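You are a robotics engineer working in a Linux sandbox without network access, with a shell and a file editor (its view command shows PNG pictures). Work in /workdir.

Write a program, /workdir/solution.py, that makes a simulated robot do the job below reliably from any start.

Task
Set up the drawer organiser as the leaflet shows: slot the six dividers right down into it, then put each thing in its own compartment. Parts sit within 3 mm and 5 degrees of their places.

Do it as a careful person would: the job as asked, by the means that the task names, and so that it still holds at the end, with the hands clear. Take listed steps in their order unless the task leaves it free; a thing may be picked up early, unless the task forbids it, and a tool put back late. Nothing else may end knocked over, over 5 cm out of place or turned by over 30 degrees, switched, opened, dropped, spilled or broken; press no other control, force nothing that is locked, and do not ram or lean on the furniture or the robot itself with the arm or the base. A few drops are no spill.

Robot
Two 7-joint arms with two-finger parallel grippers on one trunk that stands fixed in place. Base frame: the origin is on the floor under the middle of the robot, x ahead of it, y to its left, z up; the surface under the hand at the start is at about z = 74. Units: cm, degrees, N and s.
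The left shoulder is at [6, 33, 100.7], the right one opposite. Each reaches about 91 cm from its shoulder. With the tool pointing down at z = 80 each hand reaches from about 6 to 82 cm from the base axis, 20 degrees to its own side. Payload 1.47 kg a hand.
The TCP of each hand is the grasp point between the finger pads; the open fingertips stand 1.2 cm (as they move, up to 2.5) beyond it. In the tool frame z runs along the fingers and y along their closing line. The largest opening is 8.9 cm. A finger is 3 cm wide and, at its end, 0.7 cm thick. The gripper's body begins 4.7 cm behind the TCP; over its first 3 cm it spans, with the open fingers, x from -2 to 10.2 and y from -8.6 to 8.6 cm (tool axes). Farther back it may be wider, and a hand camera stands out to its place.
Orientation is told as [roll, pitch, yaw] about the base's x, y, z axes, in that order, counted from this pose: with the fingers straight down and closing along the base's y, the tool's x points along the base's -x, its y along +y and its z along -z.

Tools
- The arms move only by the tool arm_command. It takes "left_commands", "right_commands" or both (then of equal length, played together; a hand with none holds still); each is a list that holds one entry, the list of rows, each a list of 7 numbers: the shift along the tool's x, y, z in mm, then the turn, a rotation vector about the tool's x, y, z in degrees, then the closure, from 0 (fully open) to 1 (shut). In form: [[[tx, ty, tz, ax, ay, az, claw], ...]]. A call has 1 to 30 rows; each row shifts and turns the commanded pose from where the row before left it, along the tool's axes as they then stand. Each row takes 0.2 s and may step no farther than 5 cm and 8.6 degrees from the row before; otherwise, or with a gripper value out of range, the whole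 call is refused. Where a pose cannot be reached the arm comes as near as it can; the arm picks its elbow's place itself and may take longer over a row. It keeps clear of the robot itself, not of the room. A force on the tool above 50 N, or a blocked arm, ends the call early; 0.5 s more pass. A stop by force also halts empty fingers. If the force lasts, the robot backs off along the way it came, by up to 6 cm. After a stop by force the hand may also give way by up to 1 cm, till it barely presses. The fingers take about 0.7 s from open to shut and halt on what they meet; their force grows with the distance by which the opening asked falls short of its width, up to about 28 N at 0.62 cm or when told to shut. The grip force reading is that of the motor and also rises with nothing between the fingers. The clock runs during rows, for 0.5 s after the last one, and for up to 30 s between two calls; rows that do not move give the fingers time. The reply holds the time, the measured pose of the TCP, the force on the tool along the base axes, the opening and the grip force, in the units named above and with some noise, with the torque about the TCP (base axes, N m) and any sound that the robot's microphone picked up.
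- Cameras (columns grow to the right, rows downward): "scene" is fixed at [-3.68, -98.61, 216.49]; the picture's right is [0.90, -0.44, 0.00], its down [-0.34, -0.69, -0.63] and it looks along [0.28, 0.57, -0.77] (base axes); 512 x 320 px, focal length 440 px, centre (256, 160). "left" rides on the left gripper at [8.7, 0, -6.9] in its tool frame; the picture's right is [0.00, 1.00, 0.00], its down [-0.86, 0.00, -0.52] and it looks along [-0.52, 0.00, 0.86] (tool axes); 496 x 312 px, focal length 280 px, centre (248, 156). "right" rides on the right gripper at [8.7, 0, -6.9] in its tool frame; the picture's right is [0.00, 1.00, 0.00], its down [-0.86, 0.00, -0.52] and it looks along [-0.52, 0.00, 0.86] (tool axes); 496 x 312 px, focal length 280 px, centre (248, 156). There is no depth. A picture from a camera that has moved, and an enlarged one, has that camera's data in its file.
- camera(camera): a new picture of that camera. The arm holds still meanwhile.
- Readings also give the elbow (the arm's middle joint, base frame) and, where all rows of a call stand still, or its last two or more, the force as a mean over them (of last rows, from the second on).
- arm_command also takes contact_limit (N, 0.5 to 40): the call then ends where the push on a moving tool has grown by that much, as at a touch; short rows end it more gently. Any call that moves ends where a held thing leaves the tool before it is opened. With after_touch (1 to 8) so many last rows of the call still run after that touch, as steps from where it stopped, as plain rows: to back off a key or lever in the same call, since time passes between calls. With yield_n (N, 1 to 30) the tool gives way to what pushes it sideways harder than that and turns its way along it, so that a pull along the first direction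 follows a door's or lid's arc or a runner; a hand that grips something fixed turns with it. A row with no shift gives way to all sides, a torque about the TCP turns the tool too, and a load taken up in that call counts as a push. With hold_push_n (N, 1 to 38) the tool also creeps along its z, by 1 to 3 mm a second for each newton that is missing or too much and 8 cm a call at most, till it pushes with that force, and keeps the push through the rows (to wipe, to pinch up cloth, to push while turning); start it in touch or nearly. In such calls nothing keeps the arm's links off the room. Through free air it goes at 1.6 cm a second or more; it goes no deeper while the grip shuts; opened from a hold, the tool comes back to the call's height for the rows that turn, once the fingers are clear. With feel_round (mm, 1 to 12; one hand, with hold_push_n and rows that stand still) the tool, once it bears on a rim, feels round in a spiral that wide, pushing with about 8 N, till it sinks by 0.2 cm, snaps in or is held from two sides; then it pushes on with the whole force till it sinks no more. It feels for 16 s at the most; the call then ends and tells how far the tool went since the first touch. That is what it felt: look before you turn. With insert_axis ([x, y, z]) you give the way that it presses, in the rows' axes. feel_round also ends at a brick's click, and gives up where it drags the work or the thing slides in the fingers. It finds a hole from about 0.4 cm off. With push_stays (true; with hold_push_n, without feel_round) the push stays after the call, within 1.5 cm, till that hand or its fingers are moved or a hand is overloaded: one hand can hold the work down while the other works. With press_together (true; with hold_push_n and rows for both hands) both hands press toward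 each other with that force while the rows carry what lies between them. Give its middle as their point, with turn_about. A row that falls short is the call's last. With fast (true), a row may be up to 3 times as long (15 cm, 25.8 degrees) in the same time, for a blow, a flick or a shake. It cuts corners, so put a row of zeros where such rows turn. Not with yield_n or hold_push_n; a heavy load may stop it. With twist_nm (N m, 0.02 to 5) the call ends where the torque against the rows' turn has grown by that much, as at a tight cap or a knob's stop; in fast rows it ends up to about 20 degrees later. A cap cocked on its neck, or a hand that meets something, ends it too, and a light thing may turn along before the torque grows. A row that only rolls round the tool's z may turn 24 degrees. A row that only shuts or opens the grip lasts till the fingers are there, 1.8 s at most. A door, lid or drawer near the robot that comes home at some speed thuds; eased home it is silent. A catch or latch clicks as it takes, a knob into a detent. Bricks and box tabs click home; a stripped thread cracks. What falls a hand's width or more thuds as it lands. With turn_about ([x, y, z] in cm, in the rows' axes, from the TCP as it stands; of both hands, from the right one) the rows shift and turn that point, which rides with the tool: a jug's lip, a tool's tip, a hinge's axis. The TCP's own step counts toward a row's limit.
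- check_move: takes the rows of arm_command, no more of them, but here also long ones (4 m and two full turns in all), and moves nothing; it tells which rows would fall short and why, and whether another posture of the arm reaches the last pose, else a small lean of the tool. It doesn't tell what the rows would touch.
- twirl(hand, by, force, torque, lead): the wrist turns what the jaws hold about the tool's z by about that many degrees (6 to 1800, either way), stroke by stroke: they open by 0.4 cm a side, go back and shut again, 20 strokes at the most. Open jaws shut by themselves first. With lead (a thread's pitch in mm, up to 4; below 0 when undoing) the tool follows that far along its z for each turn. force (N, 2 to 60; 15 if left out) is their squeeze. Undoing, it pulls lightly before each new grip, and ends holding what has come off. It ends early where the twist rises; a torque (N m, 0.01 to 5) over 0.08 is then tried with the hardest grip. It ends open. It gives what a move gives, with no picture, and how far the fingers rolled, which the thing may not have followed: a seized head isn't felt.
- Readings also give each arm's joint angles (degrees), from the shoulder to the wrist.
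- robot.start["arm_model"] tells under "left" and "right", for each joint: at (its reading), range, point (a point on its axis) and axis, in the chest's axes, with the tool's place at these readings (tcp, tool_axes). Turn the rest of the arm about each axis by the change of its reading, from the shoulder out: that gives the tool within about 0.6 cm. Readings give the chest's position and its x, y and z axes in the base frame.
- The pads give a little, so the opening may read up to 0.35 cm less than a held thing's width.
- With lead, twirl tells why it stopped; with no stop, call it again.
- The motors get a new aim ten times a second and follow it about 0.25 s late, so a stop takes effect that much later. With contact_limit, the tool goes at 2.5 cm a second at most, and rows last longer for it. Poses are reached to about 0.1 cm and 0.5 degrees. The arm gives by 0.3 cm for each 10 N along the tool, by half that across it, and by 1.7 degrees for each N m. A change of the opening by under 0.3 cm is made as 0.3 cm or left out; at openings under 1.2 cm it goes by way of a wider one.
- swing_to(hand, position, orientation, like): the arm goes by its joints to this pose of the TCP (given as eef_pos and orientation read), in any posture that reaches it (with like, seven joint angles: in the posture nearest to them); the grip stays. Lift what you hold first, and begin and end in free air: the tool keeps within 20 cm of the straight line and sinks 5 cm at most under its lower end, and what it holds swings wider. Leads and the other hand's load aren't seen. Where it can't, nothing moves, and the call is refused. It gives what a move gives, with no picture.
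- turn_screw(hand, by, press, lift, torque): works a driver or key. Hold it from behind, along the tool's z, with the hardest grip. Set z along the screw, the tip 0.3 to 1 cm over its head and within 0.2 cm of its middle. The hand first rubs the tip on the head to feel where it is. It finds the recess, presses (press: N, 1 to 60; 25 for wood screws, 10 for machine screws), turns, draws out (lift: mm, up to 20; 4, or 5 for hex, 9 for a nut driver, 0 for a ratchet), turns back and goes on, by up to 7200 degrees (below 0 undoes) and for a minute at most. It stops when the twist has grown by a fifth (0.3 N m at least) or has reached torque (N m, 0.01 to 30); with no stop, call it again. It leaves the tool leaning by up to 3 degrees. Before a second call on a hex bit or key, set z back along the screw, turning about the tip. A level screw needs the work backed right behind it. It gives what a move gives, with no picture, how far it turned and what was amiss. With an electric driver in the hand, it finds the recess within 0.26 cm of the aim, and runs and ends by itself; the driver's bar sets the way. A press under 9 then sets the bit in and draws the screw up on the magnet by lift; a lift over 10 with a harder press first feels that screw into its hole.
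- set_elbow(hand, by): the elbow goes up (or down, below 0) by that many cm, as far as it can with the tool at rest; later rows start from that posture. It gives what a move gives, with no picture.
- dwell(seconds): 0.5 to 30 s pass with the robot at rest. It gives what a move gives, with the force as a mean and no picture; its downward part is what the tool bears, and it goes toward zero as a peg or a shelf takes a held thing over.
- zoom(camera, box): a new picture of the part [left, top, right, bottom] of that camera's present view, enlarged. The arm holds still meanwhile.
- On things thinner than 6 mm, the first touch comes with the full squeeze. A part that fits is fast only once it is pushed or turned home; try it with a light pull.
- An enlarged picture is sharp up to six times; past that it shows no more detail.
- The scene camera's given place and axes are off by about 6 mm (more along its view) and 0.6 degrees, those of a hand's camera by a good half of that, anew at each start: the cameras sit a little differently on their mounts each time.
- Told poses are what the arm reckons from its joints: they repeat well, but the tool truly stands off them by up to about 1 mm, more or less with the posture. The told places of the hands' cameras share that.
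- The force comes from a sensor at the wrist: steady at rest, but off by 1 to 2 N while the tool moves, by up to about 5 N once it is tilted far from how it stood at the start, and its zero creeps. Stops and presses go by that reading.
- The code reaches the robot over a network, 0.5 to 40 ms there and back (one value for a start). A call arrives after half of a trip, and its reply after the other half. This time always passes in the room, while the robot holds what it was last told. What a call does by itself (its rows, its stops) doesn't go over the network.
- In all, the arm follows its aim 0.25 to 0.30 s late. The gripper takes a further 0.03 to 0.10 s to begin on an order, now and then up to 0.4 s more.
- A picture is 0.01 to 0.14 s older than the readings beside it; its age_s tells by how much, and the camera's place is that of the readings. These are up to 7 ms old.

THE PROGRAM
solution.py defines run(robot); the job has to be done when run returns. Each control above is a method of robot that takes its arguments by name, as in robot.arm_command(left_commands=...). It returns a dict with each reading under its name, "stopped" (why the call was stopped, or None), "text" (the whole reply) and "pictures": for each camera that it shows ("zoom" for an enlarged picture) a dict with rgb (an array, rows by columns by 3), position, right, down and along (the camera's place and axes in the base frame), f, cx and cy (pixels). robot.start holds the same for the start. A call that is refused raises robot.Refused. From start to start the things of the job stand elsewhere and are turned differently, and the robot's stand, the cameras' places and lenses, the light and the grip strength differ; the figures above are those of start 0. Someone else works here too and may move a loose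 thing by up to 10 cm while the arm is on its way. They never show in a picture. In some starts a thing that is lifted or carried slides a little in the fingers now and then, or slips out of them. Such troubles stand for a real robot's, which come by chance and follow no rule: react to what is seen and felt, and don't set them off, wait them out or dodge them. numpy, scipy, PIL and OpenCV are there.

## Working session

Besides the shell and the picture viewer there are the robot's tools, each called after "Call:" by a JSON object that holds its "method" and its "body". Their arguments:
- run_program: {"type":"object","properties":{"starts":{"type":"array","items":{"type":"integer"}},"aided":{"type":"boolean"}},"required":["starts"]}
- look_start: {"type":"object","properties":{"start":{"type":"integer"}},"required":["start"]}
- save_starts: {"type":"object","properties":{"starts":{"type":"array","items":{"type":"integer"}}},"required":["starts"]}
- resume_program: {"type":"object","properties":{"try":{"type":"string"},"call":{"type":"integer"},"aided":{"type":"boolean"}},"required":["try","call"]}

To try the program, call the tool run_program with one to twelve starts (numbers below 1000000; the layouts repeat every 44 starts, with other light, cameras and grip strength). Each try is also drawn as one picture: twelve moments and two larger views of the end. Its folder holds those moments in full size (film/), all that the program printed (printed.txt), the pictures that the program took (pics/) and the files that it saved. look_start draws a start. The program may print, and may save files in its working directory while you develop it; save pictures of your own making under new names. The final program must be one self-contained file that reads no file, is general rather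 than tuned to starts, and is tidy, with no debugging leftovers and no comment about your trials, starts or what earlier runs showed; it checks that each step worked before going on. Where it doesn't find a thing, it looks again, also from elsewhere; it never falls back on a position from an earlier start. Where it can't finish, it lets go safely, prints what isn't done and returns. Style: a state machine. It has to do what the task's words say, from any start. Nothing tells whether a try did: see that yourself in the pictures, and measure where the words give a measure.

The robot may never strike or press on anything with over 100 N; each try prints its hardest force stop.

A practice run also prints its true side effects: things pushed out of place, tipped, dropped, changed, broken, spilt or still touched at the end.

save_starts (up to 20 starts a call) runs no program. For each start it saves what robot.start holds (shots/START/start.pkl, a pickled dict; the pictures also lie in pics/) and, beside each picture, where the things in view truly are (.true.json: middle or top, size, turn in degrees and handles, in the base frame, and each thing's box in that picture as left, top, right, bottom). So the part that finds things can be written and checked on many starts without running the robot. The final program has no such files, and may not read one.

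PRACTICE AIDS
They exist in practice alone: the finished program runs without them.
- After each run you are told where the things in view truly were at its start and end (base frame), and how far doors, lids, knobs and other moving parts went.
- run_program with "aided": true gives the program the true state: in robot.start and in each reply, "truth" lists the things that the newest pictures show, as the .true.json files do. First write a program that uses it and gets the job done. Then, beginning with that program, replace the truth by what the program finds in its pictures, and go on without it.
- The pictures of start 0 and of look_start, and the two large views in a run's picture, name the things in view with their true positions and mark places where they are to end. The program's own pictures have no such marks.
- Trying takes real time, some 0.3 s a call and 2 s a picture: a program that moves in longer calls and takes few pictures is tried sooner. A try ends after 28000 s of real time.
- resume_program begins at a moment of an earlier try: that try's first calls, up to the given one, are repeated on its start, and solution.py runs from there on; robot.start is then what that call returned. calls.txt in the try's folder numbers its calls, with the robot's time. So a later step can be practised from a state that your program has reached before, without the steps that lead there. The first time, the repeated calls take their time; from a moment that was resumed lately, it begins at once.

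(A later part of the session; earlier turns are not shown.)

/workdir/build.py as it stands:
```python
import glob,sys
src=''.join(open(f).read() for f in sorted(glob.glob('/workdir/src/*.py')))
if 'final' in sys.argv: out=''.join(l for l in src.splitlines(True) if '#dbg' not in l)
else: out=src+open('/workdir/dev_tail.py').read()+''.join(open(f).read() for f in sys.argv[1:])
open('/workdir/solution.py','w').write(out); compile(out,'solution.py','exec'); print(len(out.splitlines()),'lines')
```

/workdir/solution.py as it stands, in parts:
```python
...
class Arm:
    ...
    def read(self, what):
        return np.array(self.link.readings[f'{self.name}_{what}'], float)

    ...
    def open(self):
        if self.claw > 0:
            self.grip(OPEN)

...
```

View /workdir/pics/v.png

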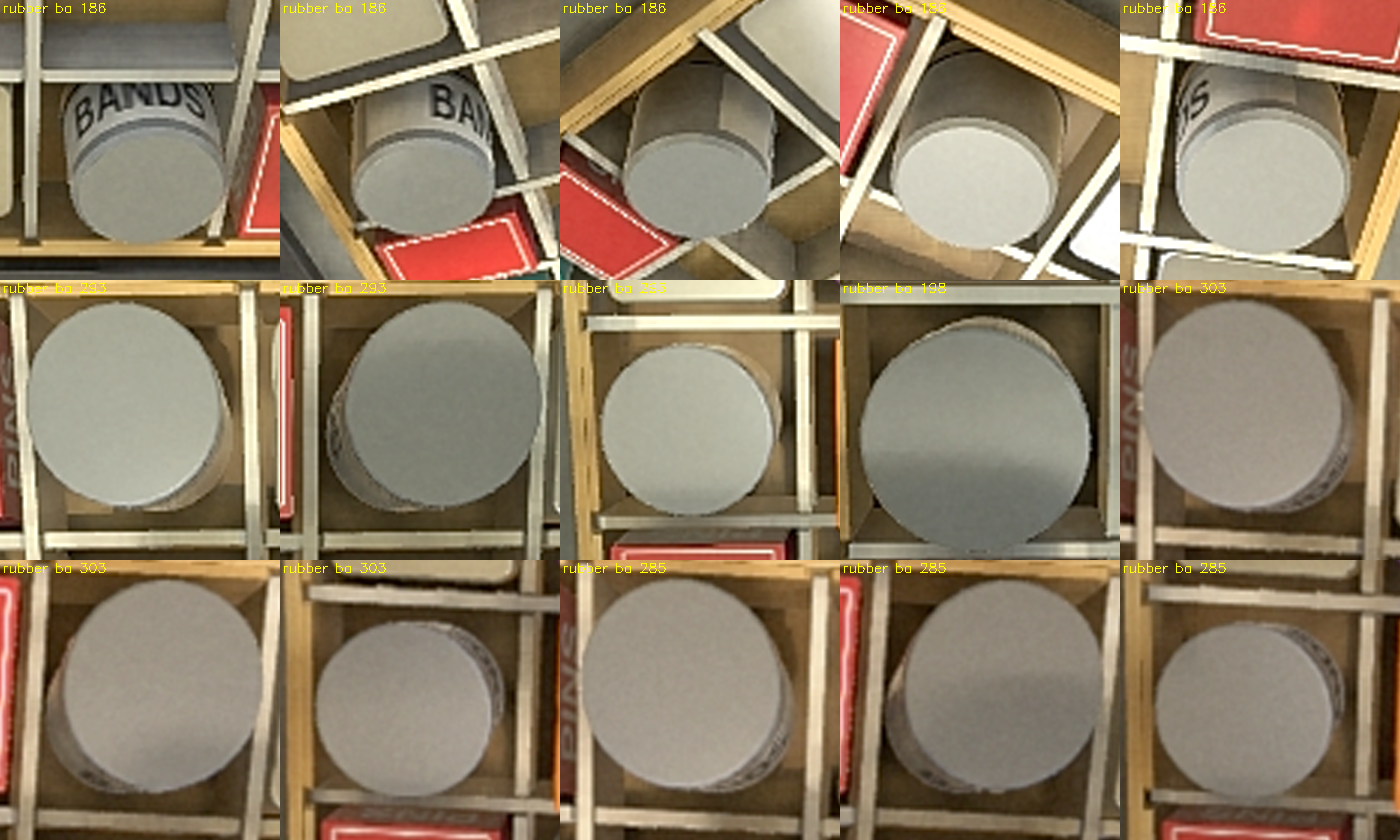

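```bash
cd /workdir; rm -rf src_021; cp -r src src_021; python build.py final; python - <<'E'
import re,ast,collections
s=open('/workdir/solution.py').read(); t=ast.parse(s)
names=collections.Counter(re.findall(r'[A-Za-z_]\w*',s))
defs=set()
for n in ast.walk(t):
    if isinstance(n,(ast.FunctionDef,ast.ClassDef)): defs.add(n.name)
    elif isinstance(n,ast.Name) and isinstance(n.ctx,ast.Store): defs.add(n.id)
    elif isinstance(n,ast.Attribute) and isinstance(n.ctx,ast.Store): defs.add(n.attr)
    elif isinstance(n,ast.alias): defs.add(n.asname or n.name)
print('once:',[d for d in defs if names[d]<2])
for f in ast.walk(t):
    if isinstance(f,ast.FunctionDef):
        st={n.id for n in ast.walk(f) if isinstance(n,ast.Name) and isinstance(n.ctx,ast.Store)}|{a.arg for a in f.args.args}
        ld={n.id for n in ast.walk(f) if isinstance(n,ast.Name) and isinstance(n.ctx,ast.Load)}
        if st-ld-{'_','self'}: print(f.name,st-ld-{'_','self'})
import builtins
alln={n.id for n in ast.walk(t) if isinstance(n,ast.Name) and isinstance(n.ctx,ast.Load)}
args={a.arg for n in ast.walk(t) if isinstance(n,ast.arguments) for a in n.args+[x for x in (n.vararg,n.kwarg) if x]}|{n.name for n in ast.walk(t) if isinstance(n,ast.ExceptHandler)}
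print('undefined',alln-defs-args-set(dir(builtins)))
L=s.splitlines(); print('long',[(i+1,len(l)) for i,l in enumerate(L) if len(l)>135])
print('blank runs',[i for i in range(len(L)-3) if L[i]==L[i+1]==L[i+2]==''])
E
grep -n "^# \|  # " solution.py | cut -c1-170
```

```text
1712 lines
once: ['finish', 'recover', 'choose', 'check', '__post_init__', 'slot', 'hand_over', 'nudge', 'inspect', 'decide', 'survey']
__init__ {'solids'}
undefined {'limit'}
long [(669, 136), (957, 144), (974, 138), (1106, 149), (1123, 136), (1142, 136), (1324, 141), (1343, 143), (1362, 143), (1435, 138)]
blank runs [158, 465]
20:# ---------------------------------------------------------------- poses
74:# ---------------------------------------------------------------- shapes
162:# ---------------------------------------------------------------- the parts
180:    period: float = 180.0      # the turn after which it looks the same; 0 for a round thing
181:    depth: float = 1.2         # how far below its top the fingertips go
182:    grips: dict = None         # the width between the pads, by the tool's turn against the part
183:    mark: Solid = None         # the outline from above by which it is searched
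249:# The leaflet, step by step: each part with its place and turn in the organiser, whose x points to
250:# the robot's right and whose y points away from it. Within a step the low things come first, since
251:# the fingers need the room beside them.
259:# The things whose shape is the same either way up, with the heights at which their sides are paler than if upside down.
265:# ---------------------------------------------------------------- seeing
588:# ---------------------------------------------------------------- finding a part that may lie anyhow
710:# ---------------------------------------------------------------- the arms
946:# ---------------------------------------------------------------- planning a grip
963:# By how much the fingers open past a part's width, and what the room round them then counts for.
1067:    offer: np.ndarray = None    # the other hand's pose, where the part is taken from that
1068:    goal: np.ndarray = None     # in the organiser
1168:# ---------------------------------------------------------------- the job
1173:# Where the left camera stands, from the middle of the organiser's rim, with its heading and slant.
1177:# The same for the right camera.
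1180:# What does not show from there is searched again with all the stands shifted.
1182:# Where a part may have rolled, from where it was last.
1206:    goal: np.ndarray            # in the organiser
1207:    frame: np.ndarray = None    # where it is, if that is known
1208:    last: np.ndarray = None     # else where it was
1213:    misses: list = field(default_factory=list)    # grips that did not take it
1233:        self.box = None         # the organiser's pose
1235:        self.held = None        # the part's pose in the tool
1256:    # ------------------------------------------------------------ what is where
1369:    # ------------------------------------------------------------ the states
```

```bash
cd /workdir; sed -n '669p;957p;974p;1106p;1123p;1142p;1324p;1343p;1362p;1435p' solution.py; ls runs/021_start24/ runs/017_start46; ls runs/017_start46/pics | head -8;  ls runs/017_start46/pics | tail -4; python - <<'E'
import cv2,glob,numpy as np
ims=[]
for s in (20,23,26,29,31,25):
    f=sorted(glob.glob(f'/workdir/runs/018_start{s}/film/*'))[0]; im=cv2.imread(f); print(im.shape,end='')
    h,w=im.shape[:2]; ims.append(cv2.resize(im[int(.1*h):int(.65*h),int(.48*w):int(.85*w)],(500,465),interpolation=cv2.INTER_CUBIC))
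cv2.imwrite('/workdir/pics/v.png',np.vstack([np.hstack(ims[:3]),np.hstack(ims[3:])]))
E
```

```text
        places, turns = places[parents] + jitter[:, :3], turns[parents] @ Rotation.from_rotvec(1.3 * jitter[:, 3:] / levers).as_matrix()
BODY_POINTS = np.vstack([lattice((-2, 2), (-8.6, 8.6), (-4.7, -5), 1.5), lattice((2, 11.5), (-2.5, 2.5), (-4.7, -11), 1.5), ring(5, 5, -10, 5)])
    points = put(tool, np.vstack([BODY_POINTS, *[put(frame, FINGER_POINTS) for opening in openings for frame in finger_frames(opening)]]))
        return cheapest(replace(plan, goal=goal, place=q, cost=plan.cost + fall + 0.001 * (abs(q[3] - arm.middle_yaw(q)) + abs(q[3] - plan.pick[3])))
        legs = [(self.direct(self.part.frame, bay, pitches), self.direct(self.box @ bay, self.part.goal, pitches)) for bay in self.bays]
            if any(clearance(mover.tool @ pose(-back * UP), widths, hand_bodies(still.tool, still.width)) < 0.35 for back in (0, 2, 4)):
        views, area = self.tour(self.left, LEFT_VIEWS, middle) + self.tour(self.right, RIGHT_VIEWS, middle), (x - 22, x + 32, y - 56, y + 28)
        view = self.left.look_from(put(part.frame, (0, 0, 19)) + (0, 14, 0), 270, 38, put(part.frame, block(kind.size[0] + 5, 1, 0, 3).points))
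        tries = [fit([view], kind, part.frame, (reach, reach, 0, 0, 0, spin_of(kind, 0.6 * reach)), self.bodies(part)) for reach in (0.3, 0.9)]
        found = fit([self.arm.look()], kind, part.frame, spans, self.bodies(part), pose(put(part.frame, kind.middle), yaw_of(part.frame)))
runs/017_start46:
calls.txt
film
film.png
pics
printed.txt
solution.py

runs/021_start24/:
calls.txt
film
film.png
log.txt
pics
printed.txt
rec.pkl
solution.py
000_left.json
000_left.png
000_right.json
000_right.png
000_scene.json
000_scene.png
005_left.json
005_left.png
672_right.json
672_right.png
674_right.json
674_right.png
(400, 640, 3)(400, 640, 3)(400, 640, 3)(400, 640, 3)(400, 640, 3)(400, 640, 3)
```

View /workdir/pics/v.png

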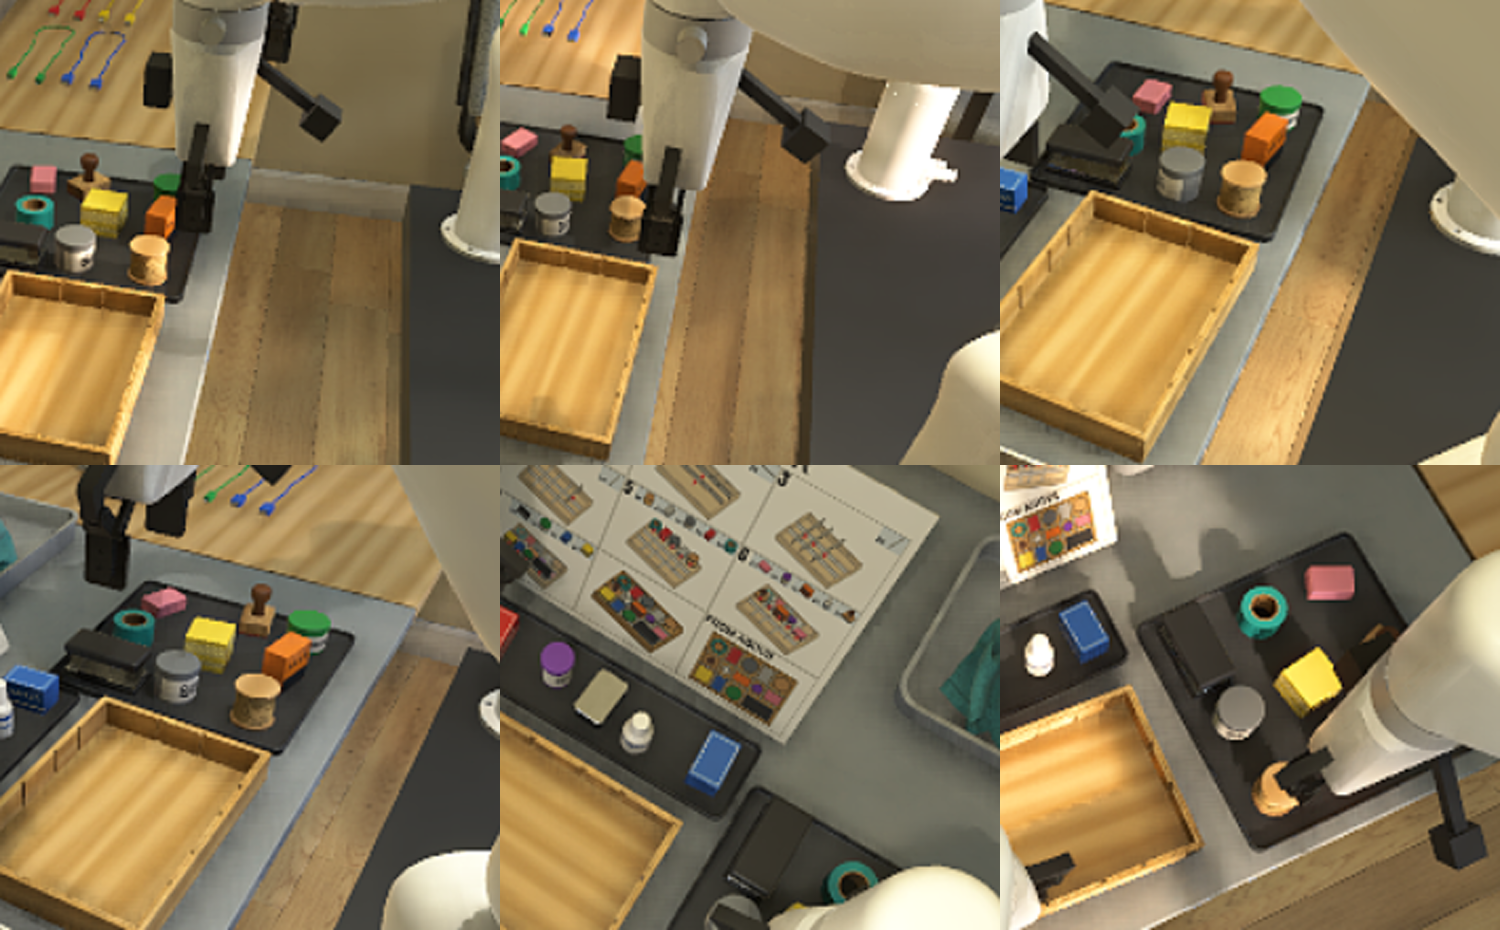

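```bash
cd /workdir && ls && wc -l src/*.py solution.py
```

```text
_all.py
build.py
cal008.pkl
cal1.py
cfg_div.py
cfg_thing.py
dev_tail.py
ed.py
ex_head.py
found008.pkl
lib.py
loc.py
located.pkl
margins.py
mont.py
ov.py
pics
rp.py
runs
score.py
shots
solution.py
src
src_010
src_011
src_014
src_018
src_021
st.py
start0
t10.py
t11.py
t12.py
t13.py
t14.py
t15.py
t16.py
t17.py
t18.py
t19.py
t2.py
t20.py
t21.py
t22.py
t23.py
t24.py
t25.py
t26.py
t27.py
t28.py
t29.py
t3.py
t30.py
t31.py
t32.py
t33.py
t34.py
t4.py
t5.py
t6.py
t7.py
t8.py
t9.py
t_cal.py
tail_collect.py
tail_drop.py
tail_drop_old.py
    72 src/a_head.py
    87 src/b_shapes.py
   104 src/c_kinds.py
   270 src/d_vision.py
    53 src/e_calib.py
   123 src/e_fallen.py
   241 src/f_arm.py
   222 src/g_plan.py
   572 src/h_job.py
  1712 solution.py
  3456 total
```

```bash
cd /workdir && cat build.py && sed -n 1,420p solution.py
```

```text
import glob,sys
src=''.join(open(f).read() for f in sorted(glob.glob('/workdir/src/*.py')))
if 'final' in sys.argv: out=''.join(l for l in src.splitlines(True) if '#dbg' not in l)
else: out=src+open('/workdir/dev_tail.py').read()+''.join(open(f).read() for f in sys.argv[1:])
open('/workdir/solution.py','w').write(out); compile(out,'solution.py','exec'); print(len(out.splitlines()),'lines')
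"""Set up the drawer organiser as its leaflet shows: six dividers, then fourteen things.

Units are cm, degrees and N. A pose is a 4x4 matrix. Every part is known by its shape; the hand
cameras find it by its colour and outline, and the same outline fit tells how it lies in the fingers
and how it sits in the organiser. A state machine takes the parts in the leaflet's order.
"""
import copy
import itertools
from contextlib import suppress
from dataclasses import dataclass, field, replace
from enum import Enum, auto

import cv2
import numpy as np
from scipy.ndimage import gaussian_filter1d
from scipy.optimize import least_squares
from scipy.spatial.transform import Rotation


# ---------------------------------------------------------------- poses

def pose_of(turn, at):
    out = np.eye(4)
    out[:3, :3], out[:3, 3] = turn, at
    return out


def pose(at=(0, 0, 0), yaw=0.0, pitch=0.0, roll=0.0):
    return pose_of(Rotation.from_euler('xyz', [roll, pitch, yaw], degrees=True).as_matrix(), at)


def twist(six):
    """The pose of a shift (first three numbers) and a rotation vector (last three)."""
    return pose_of(Rotation.from_rotvec(six[3:6], degrees=True).as_matrix(), six[:3])


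def righting(way):
    """The turn that makes a nearly upright way upright."""
    return twist(np.r_[0, 0, 0, np.degrees(np.cross(way, UP))])


def inv(frame):
    return np.linalg.inv(frame)


def put(frame, points):
    return np.asarray(points, float) @ frame[:3, :3].T + frame[:3, 3]


def yaw_of(frame):
    return float(np.degrees(np.arctan2(frame[1, 0], frame[0, 0])))


def tilt_of(frame):
    return float(np.degrees(np.arccos(np.clip(frame[2, 2], -1, 1))))


def wrap(angle, period=360.0):
    return (angle + period / 2) % period - period / 2


def heading(angle):
    return np.array([np.cos(np.radians(angle)), np.sin(np.radians(angle)), 0.0])


def norm(vector):
    return float(np.linalg.norm(vector))


UP = np.array([0.0, 0.0, 1.0])
FINGERS_DOWN = np.diag([-1.0, 1.0, -1.0, 1.0])


# ---------------------------------------------------------------- shapes

def ring(a, b, z, corner=0.0):
    """A rectangle with half sizes a and b and round corners (a circle where corner = a = b)."""
    steps = 1 if corner <= 0 else 4 if corner < 0.7 else 13
    turns = np.concatenate([np.linspace(q, q + 1, steps) for q in range(4)]) * np.pi / 2
    signs = np.repeat([[1, 1], [-1, 1], [-1, -1], [1, -1]], steps, axis=0)
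    flat = signs * [a - corner, b - corner] + corner * np.column_stack([np.cos(turns), np.sin(turns)])
    return np.column_stack([flat, np.full(len(flat), z)])


class Solid:
    """A convex body, or (with a normal) the edges of a flat face. A hole has the part's colour outside."""

    WAYS = np.vstack([[np.array(way) / norm(way) for way in itertools.product((-1, 0, 1), repeat=3) if any(way)],
                      [heading(22.5 + 45 * k) for k in range(8)]])

    def __init__(self, points, normal=None, hole=False, ways=WAYS):
        self.points, self.normal, self.hole, self.ways = np.asarray(points, float), normal, hole, ways
        self.extent = (self.points @ ways.T).max(0)

    def moved(self, frame):
        normal = None if self.normal is None else frame[:3, :3] @ self.normal
        return Solid(put(frame, self.points), normal, self.hole, self.ways @ frame[:3, :3].T)

    def distance(self, points):
        return (points @ self.ways.T - self.extent).max(-1)

    def hides(self, points, eye, margin):
        """Which of the points the body, grown by the margin, hides from the eye."""
        if self.normal is not None:
            return np.zeros(len(points), bool)
        room = margin + self.extent - points @ self.ways.T
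        rate = (eye - points) @ self.ways.T
        cross = room / np.where(np.abs(rate) < 1e-9, 1e-9, rate)
        enter = np.where(rate <= -1e-9, cross, 0).max(1)
        return np.maximum(enter, 0) < np.where(rate > -1e-9, cross, 1).min(1)


def block(length, width, low, high, corner=0.0, bevel=0.0):
    rings = []
    for angle in np.radians([0, 30, 60, 90] if bevel else [0]):
        inset, rise = bevel * (1 - np.cos(angle)), bevel * (1 - np.sin(angle))
        for z in (low + rise, high - rise):
            rings.append(ring(length / 2 - inset, width / 2 - inset, z, max(corner, bevel) - inset))
    return Solid(np.vstack(rings))


def turned(*profile):
    """A body of revolution from (diameter, height) pairs."""
    return Solid(np.vstack([ring(d / 2, d / 2, z, d / 2) for d, z in profile]))


def face(length, width, z, corner=0.0, hole=False):
    return Solid(ring(length / 2, width / 2, z, corner), UP, hole)


def disc(diameter, z, hole=False):
    return face(diameter, diameter, z, diameter / 2, hole)


def carton(length, width, height):
    return [face(length, width, height), block(length, width, 0, height)]


def tub(diameter, height, lid):
    return [disc(diameter - 0.1, height), turned((diameter, height - lid), (diameter, height - 0.1)),
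            turned((diameter - 0.2, 0.1), (diameter - 0.2, height - lid))]


OPEN = 8.88
ON_EDGE = pose(roll=90)
FINGER = [block(2.8, 3.6, -0.2, 0.0, 0.25).moved(pose((0, 0, -1.93)) @ ON_EDGE),
          block(3.0, 3.8, -0.7, -0.2, 0.3).moved(pose((0, 0, -1.9)) @ ON_EDGE),
          block(1.5, 3.0, -1.25, -0.7, 0.4).moved(pose((0, 0, -2.35)) @ ON_EDGE),
          block(2.4, 4.0, -1.8, 0.0).moved(pose((0, 0, -5.7)) @ ON_EDGE)]


def tip_of(opening):
    """How far the fingertips stand beyond the TCP: the fingers swing on 5.5 cm links."""
    return float(np.sqrt(5.5 ** 2 - (opening / 2 - 0.895) ** 2) - 3.005)


def finger_frames(opening):
    return [pose((0, side * opening / 2, tip_of(opening)), yaw=90 - 90 * side) for side in (1, -1)]



# ---------------------------------------------------------------- the parts

@dataclass(frozen=True)
class Tint:
    """A colour as log(red / green) and log(blue / green), with the range of its brightness."""
    red: float
    blue: float
    darkest: float = 0.15
    brightest: float = 1.0


@dataclass(eq=False)
class Kind:
    """A part's shape, in a frame at the middle of its foot with x along its length."""
    name: str
    size: tuple
    tint: Tint
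    solids: list
    period: float = 180.0      # the turn after which it looks the same; 0 for a round thing
    depth: float = 1.2         # how far below its top the fingertips go
    grips: dict = None         # the width between the pads, by the tool's turn against the part
    mark: Solid = None         # the outline from above by which it is searched

    def __post_init__(self):
        length, width, height = self.size
        self.grips = self.grips or ({0: width, 90: length} if self.period == 180 else {0: width})
        self.mark = self.mark or self.solids[0]
        self.middle, self.corners = UP * height / 2, np.vstack([solid.points for solid in self.solids])

    def heights(self, frame):
        return put(frame, self.corners)[:, 2]


TABLE = 74.0
TRAY = 0.4
FLOOR = 0.5
RACK = 0.6
SHEET, BLADE, NOTCH, CHAMFER = 0.4, 2.8, 0.46, 0.15
COLUMN_LINES = (-8.0, -3.2, 3.2, 8.0)
ROW_LINES = (-2.6, 2.6)

WOOD, IVORY = Tint(0.2, -0.55), Tint(0.04, -0.19, 0.5)
ORGANISER = Kind('organiser', (30, 20, 3.6), WOOD, [block(30, 20, 0, 3.6, 0.1, 0.1)], mark=face(30, 20, 3.6))
WALLS = [block(*size, 0, 3.6).moved(pose(side * np.array(at))) for side in (-1, 1)
         for size, at in (((30, 0.8), (0, 9.6, 0)), ((0.8, 20), (14.6, 0, 0)))]


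def divider(name, length, notches, notches_up, period=180.0):
    cuts = sorted([-length / 2 + CHAMFER, length / 2 - CHAMFER] +
                  [x + side * (NOTCH / 2 + CHAMFER) for x in notches * notches_up for side in (-1, 1)])
    tops = [face(b - a, SHEET, BLADE).moved(pose(((a + b) / 2, 0, 0))) for a, b in zip(cuts[::2], cuts[1::2])]
    slits = [face(NOTCH, BLADE / 2, SHEET / 2, hole=True).moved(pose((x, 0, BLADE * (0.25 + 0.5 * notches_up)), roll=roll))
             for x in notches for roll in (-90, 90)]
    return Kind(name, (length, SHEET, BLADE), IVORY, [block(length, SHEET, 0, BLADE), *tops, *slits], period, 1.8,
                dict.fromkeys(np.arange(0, period, 180), SHEET), face(length, SHEET, BLADE))


LONG = divider('long divider', 28.9, COLUMN_LINES, True)
CROSS = divider('cross divider', 18.9, ROW_LINES, False)
SHORT = divider('short divider', 12.75, (-5.675, -0.475), False, 360.0)
DIVIDERS = (LONG, CROSS, SHORT)

TAPE = Kind('washi tape roll', (5.2, 5.2, 3.0), Tint(-0.84, -0.13),
            [disc(5.2, 3.0), turned((5.2, 0), (5.2, 3.0)), disc(3.15, 3.0, hole=True)], 0)
PRINTED_BOX = [*carton(5.6, 3.6, 3.4), face(5.02, 3.28, 3.4, hole=True), face(4.72, 2.98, 3.4)]
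PINS = Kind('drawing pin box', (5.6, 3.6, 3.4), Tint(1.12, -0.18), PRINTED_BOX)
BANDS = Kind('rubber band tub', (5.2, 5.2, 4.6), Tint(0.02, -0.12, 0.35), tub(5.2, 4.6, 0.9), 0, 1.3)
TIN = Kind('stamp tin', (5.7, 3.7, 2.4), Tint(0.03, -0.22, 0.3), [face(5.6, 3.6, 2.4, 0.45), block(5.7, 3.7, 0, 2.35, 0.5)],
           180, 0.8)
TWINE = Kind('twine spool', (5.0, 5.0, 4.6), Tint(0.24, -0.51, 0.3),
             [disc(4.9, 4.6), turned((5.0, 4.2), (5.0, 4.55)), turned((4.6, 0.4), (4.6, 4.2)), turned((5.0, 0), (5.0, 0.4))], 0, 1.3)
STAMP = Kind('address stamp', (5.2, 3.8, 5.8), Tint(0.26, -0.48),
             [face(5.1, 3.7, 1.9), block(5.2, 3.8, 0.3, 1.9, bevel=0.15), turned((1.6, 1.9), (1.4, 3.4)),
              turned((1.4, 3.4), (2.6, 4.6), (2.6, 5.3), (2.3, 5.65), (1.6, 5.8))], 180, 1.7, dict.fromkeys(range(0, 180, 30), 2.6))
BOTTLE = Kind('correction fluid bottle', (3.2, 3.2, 6.6), Tint(0.01, -0.11, 0.6),
              [turned((3.2, 0.1), (3.2, 3.6), (2.2, 4.1)), turned((2.0, 4.1), (1.85, 6.6))], 0, 1.8, {0: 1.95}, disc(3.2, 3.4))
BATTERY = Kind('battery carton', (5.6, 3.0, 5.2), Tint(0.5, -0.82), carton(5.6, 3.0, 5.2), 180, 1.7)
PASTE = Kind('paste pot', (3.6, 3.6, 5.2), Tint(0.49, 0.55), tub(3.6, 5.2, 1.1), 0, 1.5)
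RUBBER = Kind('block rubber', (5.2, 3.6, 2.0), Tint(0.46, -0.03), [block(5.2, 3.6, 0, 2.0, bevel=0.4)], 180, 1.1,
              mark=face(5.2, 3.6, 1.6, 0.35))
MEMO = Kind('memo cube', (5.1, 5.1, 4.2), Tint(0.07, -0.95), carton(5.1, 5.1, 4.2), 90)
STAPLES = Kind('staple box', (5.6, 3.6, 3.4), Tint(-0.55, 0.41), PRINTED_BOX)
CLIPS = Kind('paper clip tub', (5.2, 5.2, 4.0), Tint(-0.69, -0.66), tub(5.2, 4.0, 0.9), 0)
PUNCH = Kind('hole punch', (9.8, 5.0, 4.4), Tint(0.04, -0.17, 0.0),
             [block(9.75, 4.8, 3.2, 4.4, bevel=0.4), block(9.8, 5.0, 0, 0.9, bevel=0.3), face(9.0, 4.2, 1.05)], 180, 1.3,
             {0: 4.8}, face(9.6, 4.6, 4.15, 0.35))

# The leaflet, step by step: each part with its place and turn in the organiser, whose x points to
# the robot's right and whose y points away from it. Within a step the low things come first, since
# the fingers need the room beside them.
LEAFLET = [
    (LONG, 0, 2.6, 0), (LONG, 0, -2.6, 0),
    (CROSS, -8, 0, 90), (CROSS, -3.2, 0, 90), (CROSS, 3.2, 0, 90),
    (SHORT, 8, 3.075, 90),
    (TIN, 5.6, 6, 90), (TAPE, -11.2, 6, 0), (PINS, -5.6, 6, 90), (TWINE, 11.2, 6, 0), (BANDS, 0, 6, 0),
    (RUBBER, 11.2, 0, 0), (PASTE, 5.6, 0, 0), (BATTERY, 0, 0, 0), (STAMP, -11.2, 0, 0), (BOTTLE, -5.6, 0, 0),
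    (STAPLES, -5.6, -6, 90), (CLIPS, 0, -6, 0), (MEMO, -11.2, -6, 0), (PUNCH, 8.8, -6.08, 0)]
# The things whose shape is the same either way up, with the heights at which their sides are paler than if upside down.
PALE = {PINS: (0.87, 2.0), STAPLES: (0.87, 2.0), BATTERY: (4.2,), PASTE: (1.0,), BANDS: (0.9,), CLIPS: (0.9,),
        TAPE: (), TIN: (), TWINE: (), RUBBER: (), MEMO: ()}
SEARCH_ORDER = [CROSS, LONG, SHORT, MEMO, STAPLES, PINS, CLIPS, PASTE, TAPE, BATTERY, RUBBER, TWINE, STAMP, BOTTLE, BANDS, TIN, PUNCH]
GRID = Kind('grid', ORGANISER.size, IVORY, [kind.mark.moved(pose((u, v, FLOOR), turn)) for kind, u, v, turn in LEAFLET[:6]])

# ---------------------------------------------------------------- seeing

CAMERA_TILT = 31.14
CAMERA_MOUNT = pose((8.676, 0, -6.928), pitch=-CAMERA_TILT) @ pose(yaw=90)
STEP = 0.5


class View:
    """A hand camera's picture with the tool's pose and the error of the camera's mount."""

    def __init__(self, picture, tcp, opening, mount_error):
        self.rgb = np.asarray(picture['rgb'], np.float32)[..., :3] / 255
        self.lab = cv2.cvtColor(self.rgb, cv2.COLOR_RGB2Lab)
        self.size = np.array(self.rgb.shape[1::-1])
        self.focal, self.centre = picture['f'], np.array([picture['cx'], picture['cy']]) - 0.5
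        axes = Rotation.from_matrix(np.column_stack([picture['right'], picture['down'], picture['along']]))
        self.tool = pose_of(axes.as_matrix() @ CAMERA_MOUNT[:3, :3].T, tcp)
        self.opening = opening
        self.covers = [(FINGER, self.tool @ frame) for frame in finger_frames(opening)]
        self.likenesses = {}
        self.mount(mount_error)

    def mount(self, error):
        self.camera = self.tool @ twist(error) @ CAMERA_MOUNT
        self.eye = self.camera[:3, 3]

    def shift(self, correction):
        self.camera = correction @ self.camera
        self.eye = self.camera[:3, 3]

    def project(self, points):
        local = (points - self.eye) @ self.camera[:3, :3]
        return local[..., :2] / np.maximum(local[..., 2:], 0.5) * self.focal + self.centre

    def inside(self, pixels, margin=2):
        return ((pixels >= margin) & (pixels <= self.size - 1 - margin)).all(-1)

    def hidden(self, points, bodies, margin):
        out = np.zeros(len(points), bool)
        for solids, frame in bodies:
            back = inv(frame)
            local, eye = put(back, points), put(back, self.eye)
            for solid in solids:
                out |= solid.hides(local, eye, margin)
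        return out

    def sample(self, image, pixels):
        flat = pixels.reshape(len(pixels), -1, 2).astype(np.float32)
        out = cv2.remap(image, flat, None, cv2.INTER_LINEAR, borderMode=cv2.BORDER_REPLICATE)
        return out.reshape(pixels.shape[:-1] + image.shape[2:])

    def likeness(self, tint):
        """How well each pixel has the tint, from 0 to 1."""
        if tint not in self.likenesses:
            logs, bright = np.log(cv2.GaussianBlur(self.rgb, (0, 0), 0.6) + 0.047), self.rgb.max(2)
            off = np.hypot(logs[..., 0] - logs[..., 1] - tint.red, logs[..., 2] - logs[..., 1] - tint.blue)
            spread = 0.12 + 0.12 * np.hypot(tint.red, tint.blue + 0.15)
            lit = np.clip(2.5 * bright / max(tint.darkest, 1e-3) - 1.5, 0, 1) * np.clip(3 - 2 * bright / tint.brightest, 0, 1)
            self.likenesses[tint] = (np.exp(-0.5 * (off / spread) ** 2) * lit).astype(np.float32)
        return self.likenesses[tint]

    def free_pixels(self):
        """1 where nothing of the hands is in the way."""
        free = np.zeros(self.size[::-1], np.float32)
        free[3:-3, 3:-3] = 1
        for solids, frame in self.covers:
            for solid in solids:
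                hull = cv2.convexHull(self.project(put(frame, solid.points)).clip(-3000, 3000).astype(np.int32))
                cv2.fillConvexPoly(free, hull, 0)
        return cv2.erode(free, np.ones((7, 7)))


def outline(view, solids, frame, others):
    """Points of a shape (in its own frame) that show as edges, with their outward normals in the picture."""
    eye = put(inv(frame), view.eye)
    found, normals = [np.zeros((0, 3))], [np.zeros((0, 2))]
    for solid in solids:
        sight = eye - solid.points[0]
        if solid.normal is not None and sight @ solid.normal < 0.25 * norm(sight):
            continue
        world = put(frame, solid.points)
        depth = (world - view.eye) @ view.camera[:3, 2]
        if depth.min() < 1:
            continue
        pixels = view.project(world)
        first = cv2.convexHull(pixels.astype(np.float32), returnPoints=False).ravel()
        second = np.roll(first, -1)
        along = pixels[second] - pixels[first]
        length = np.maximum(np.linalg.norm(along, axis=1), 1e-6)
        ends = np.cumsum(length)
        marks = np.arange(1.0, ends[-1], np.clip(ends[-1] / 130, 3.0, 6.0))
        if len(first) <= 6:
            marks = np.concatenate([marks, *[(ends - share * length)[length > 2.5] for share in (0.35, 0.5, 0.65)]])
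        edge = np.searchsorted(ends, marks)
        share = 1 - (ends[edge] - marks) / length[edge]
        a, b = first[edge], second[edge]
        share = (share / depth[b] / (share / depth[b] + (1 - share) / depth[a]))[:, None]
        points = solid.points[a] * (1 - share) + solid.points[b] * share
        keep = ~view.hidden(put(frame, points), [([other for other in solids if other is not solid], frame)], -0.06)
        found.append(points[keep])
        normals.append((along[edge, ::-1] * [1, -1] / length[edge, None])[keep] * (-1 if solid.hole else 1))
    points, normals = np.vstack(found), np.vstack(normals)
    world = put(frame, points)
    keep = view.inside(view.project(world)) & ~view.hidden(world, others, 0.12)
    return points[keep], normals[keep]


def edge_strength(view, pixels, normals, tint, reach):
    """How sharply the colour changes at offsets along each normal, and how well the tint ends there."""
    offsets = np.arange(-reach - 2, reach + 2 + STEP / 2, STEP)
    line = pixels[:, None] + normals[:, None] * offsets[:, None]
    beside = (normals[:, ::-1] * [1, -1])[:, None, None] * np.array([-1.2, 0, 1.2])[:, None]
    colours = view.sample(view.lab, line[:, :, None] + beside).mean(2)
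    slope = gaussian_filter1d(colours, 0.8 / STEP, axis=1, order=1) / STEP
    alike, trim = view.sample(view.likeness(tint), line), int(2 / STEP)
    ends = 0.3 + 0.7 * alike[:, :-2 * trim] * (1 - 0.7 * alike[:, 2 * trim:])
    return np.linalg.norm(slope, axis=2)[:, trim:-trim], ends


def nearest_edges(view, pixels, normals, tint, reach):
    """The offset of the best edge near each point, and a weight from 0 (none) to 1 (clear)."""
    strength, ends = edge_strength(view, pixels, normals, tint, reach)
    offsets = np.linspace(-reach, reach, strength.shape[1])[1:-1]
    before, here, after = strength[:, :-2], strength[:, 1:-1], strength[:, 2:]
    weight = np.where((here >= before) & (here > after), here ** 2 / (here ** 2 + 1.5 ** 2), 0)
    best = (weight * np.sqrt(here) * ends[:, 1:-1] * np.exp(-2 * (offsets / reach) ** 2)).argmax(1)
    before, here, after, weight = (a[np.arange(len(best)), best] for a in (before, here, after, weight))
    fine = 0.5 * (before - after) / np.minimum(before - 2 * here + after, -1e-6)
    return offsets[best] + STEP * np.clip(fine, -0.5, 0.5), weight


@dataclass
class Fit:
    """A pose, with the share of the outline that lies on edges, counted for the way in which it is held least."""
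    frame: np.ndarray
    support: float = 0.0
    points: int = 0

    def good(self, support=0.4):
        return self.points >= 30 and self.support >= support


def best_cell(strengths, ends, slopes, spans, reach):
    """Try a grid of changes of pose and give the one that lays the outline on the most edges."""
    swing = np.percentile(np.abs(slopes), 85, axis=0) * spans
    ways = np.argsort(-swing)[:3]
    pitch = max(1.0, (np.prod(2 * swing[ways] + 1) / 25000) ** (1 / 3))
    counts = 2 * np.round(swing[ways] / pitch).astype(int) + 1
    grid = np.array(list(itertools.product(*[np.linspace(-1, 1, n) * (n > 1) for n in counts])))
    score = gaussian_filter1d(ends * strengths / (strengths + 4), 0.5 * pitch / STEP, axis=1)
    score -= 0.5 * gaussian_filter1d(score, 4 * pitch / STEP, axis=1)
    total = np.zeros(len(grid))
    moves = (grid * spans[ways]).astype(np.float32)
    for row, slope in zip(score, slopes[:, ways].astype(np.float32)):
        total += row.take(((moves @ slope + reach) / STEP + 0.5).astype(int), mode='clip')
    change = np.zeros(6)
```

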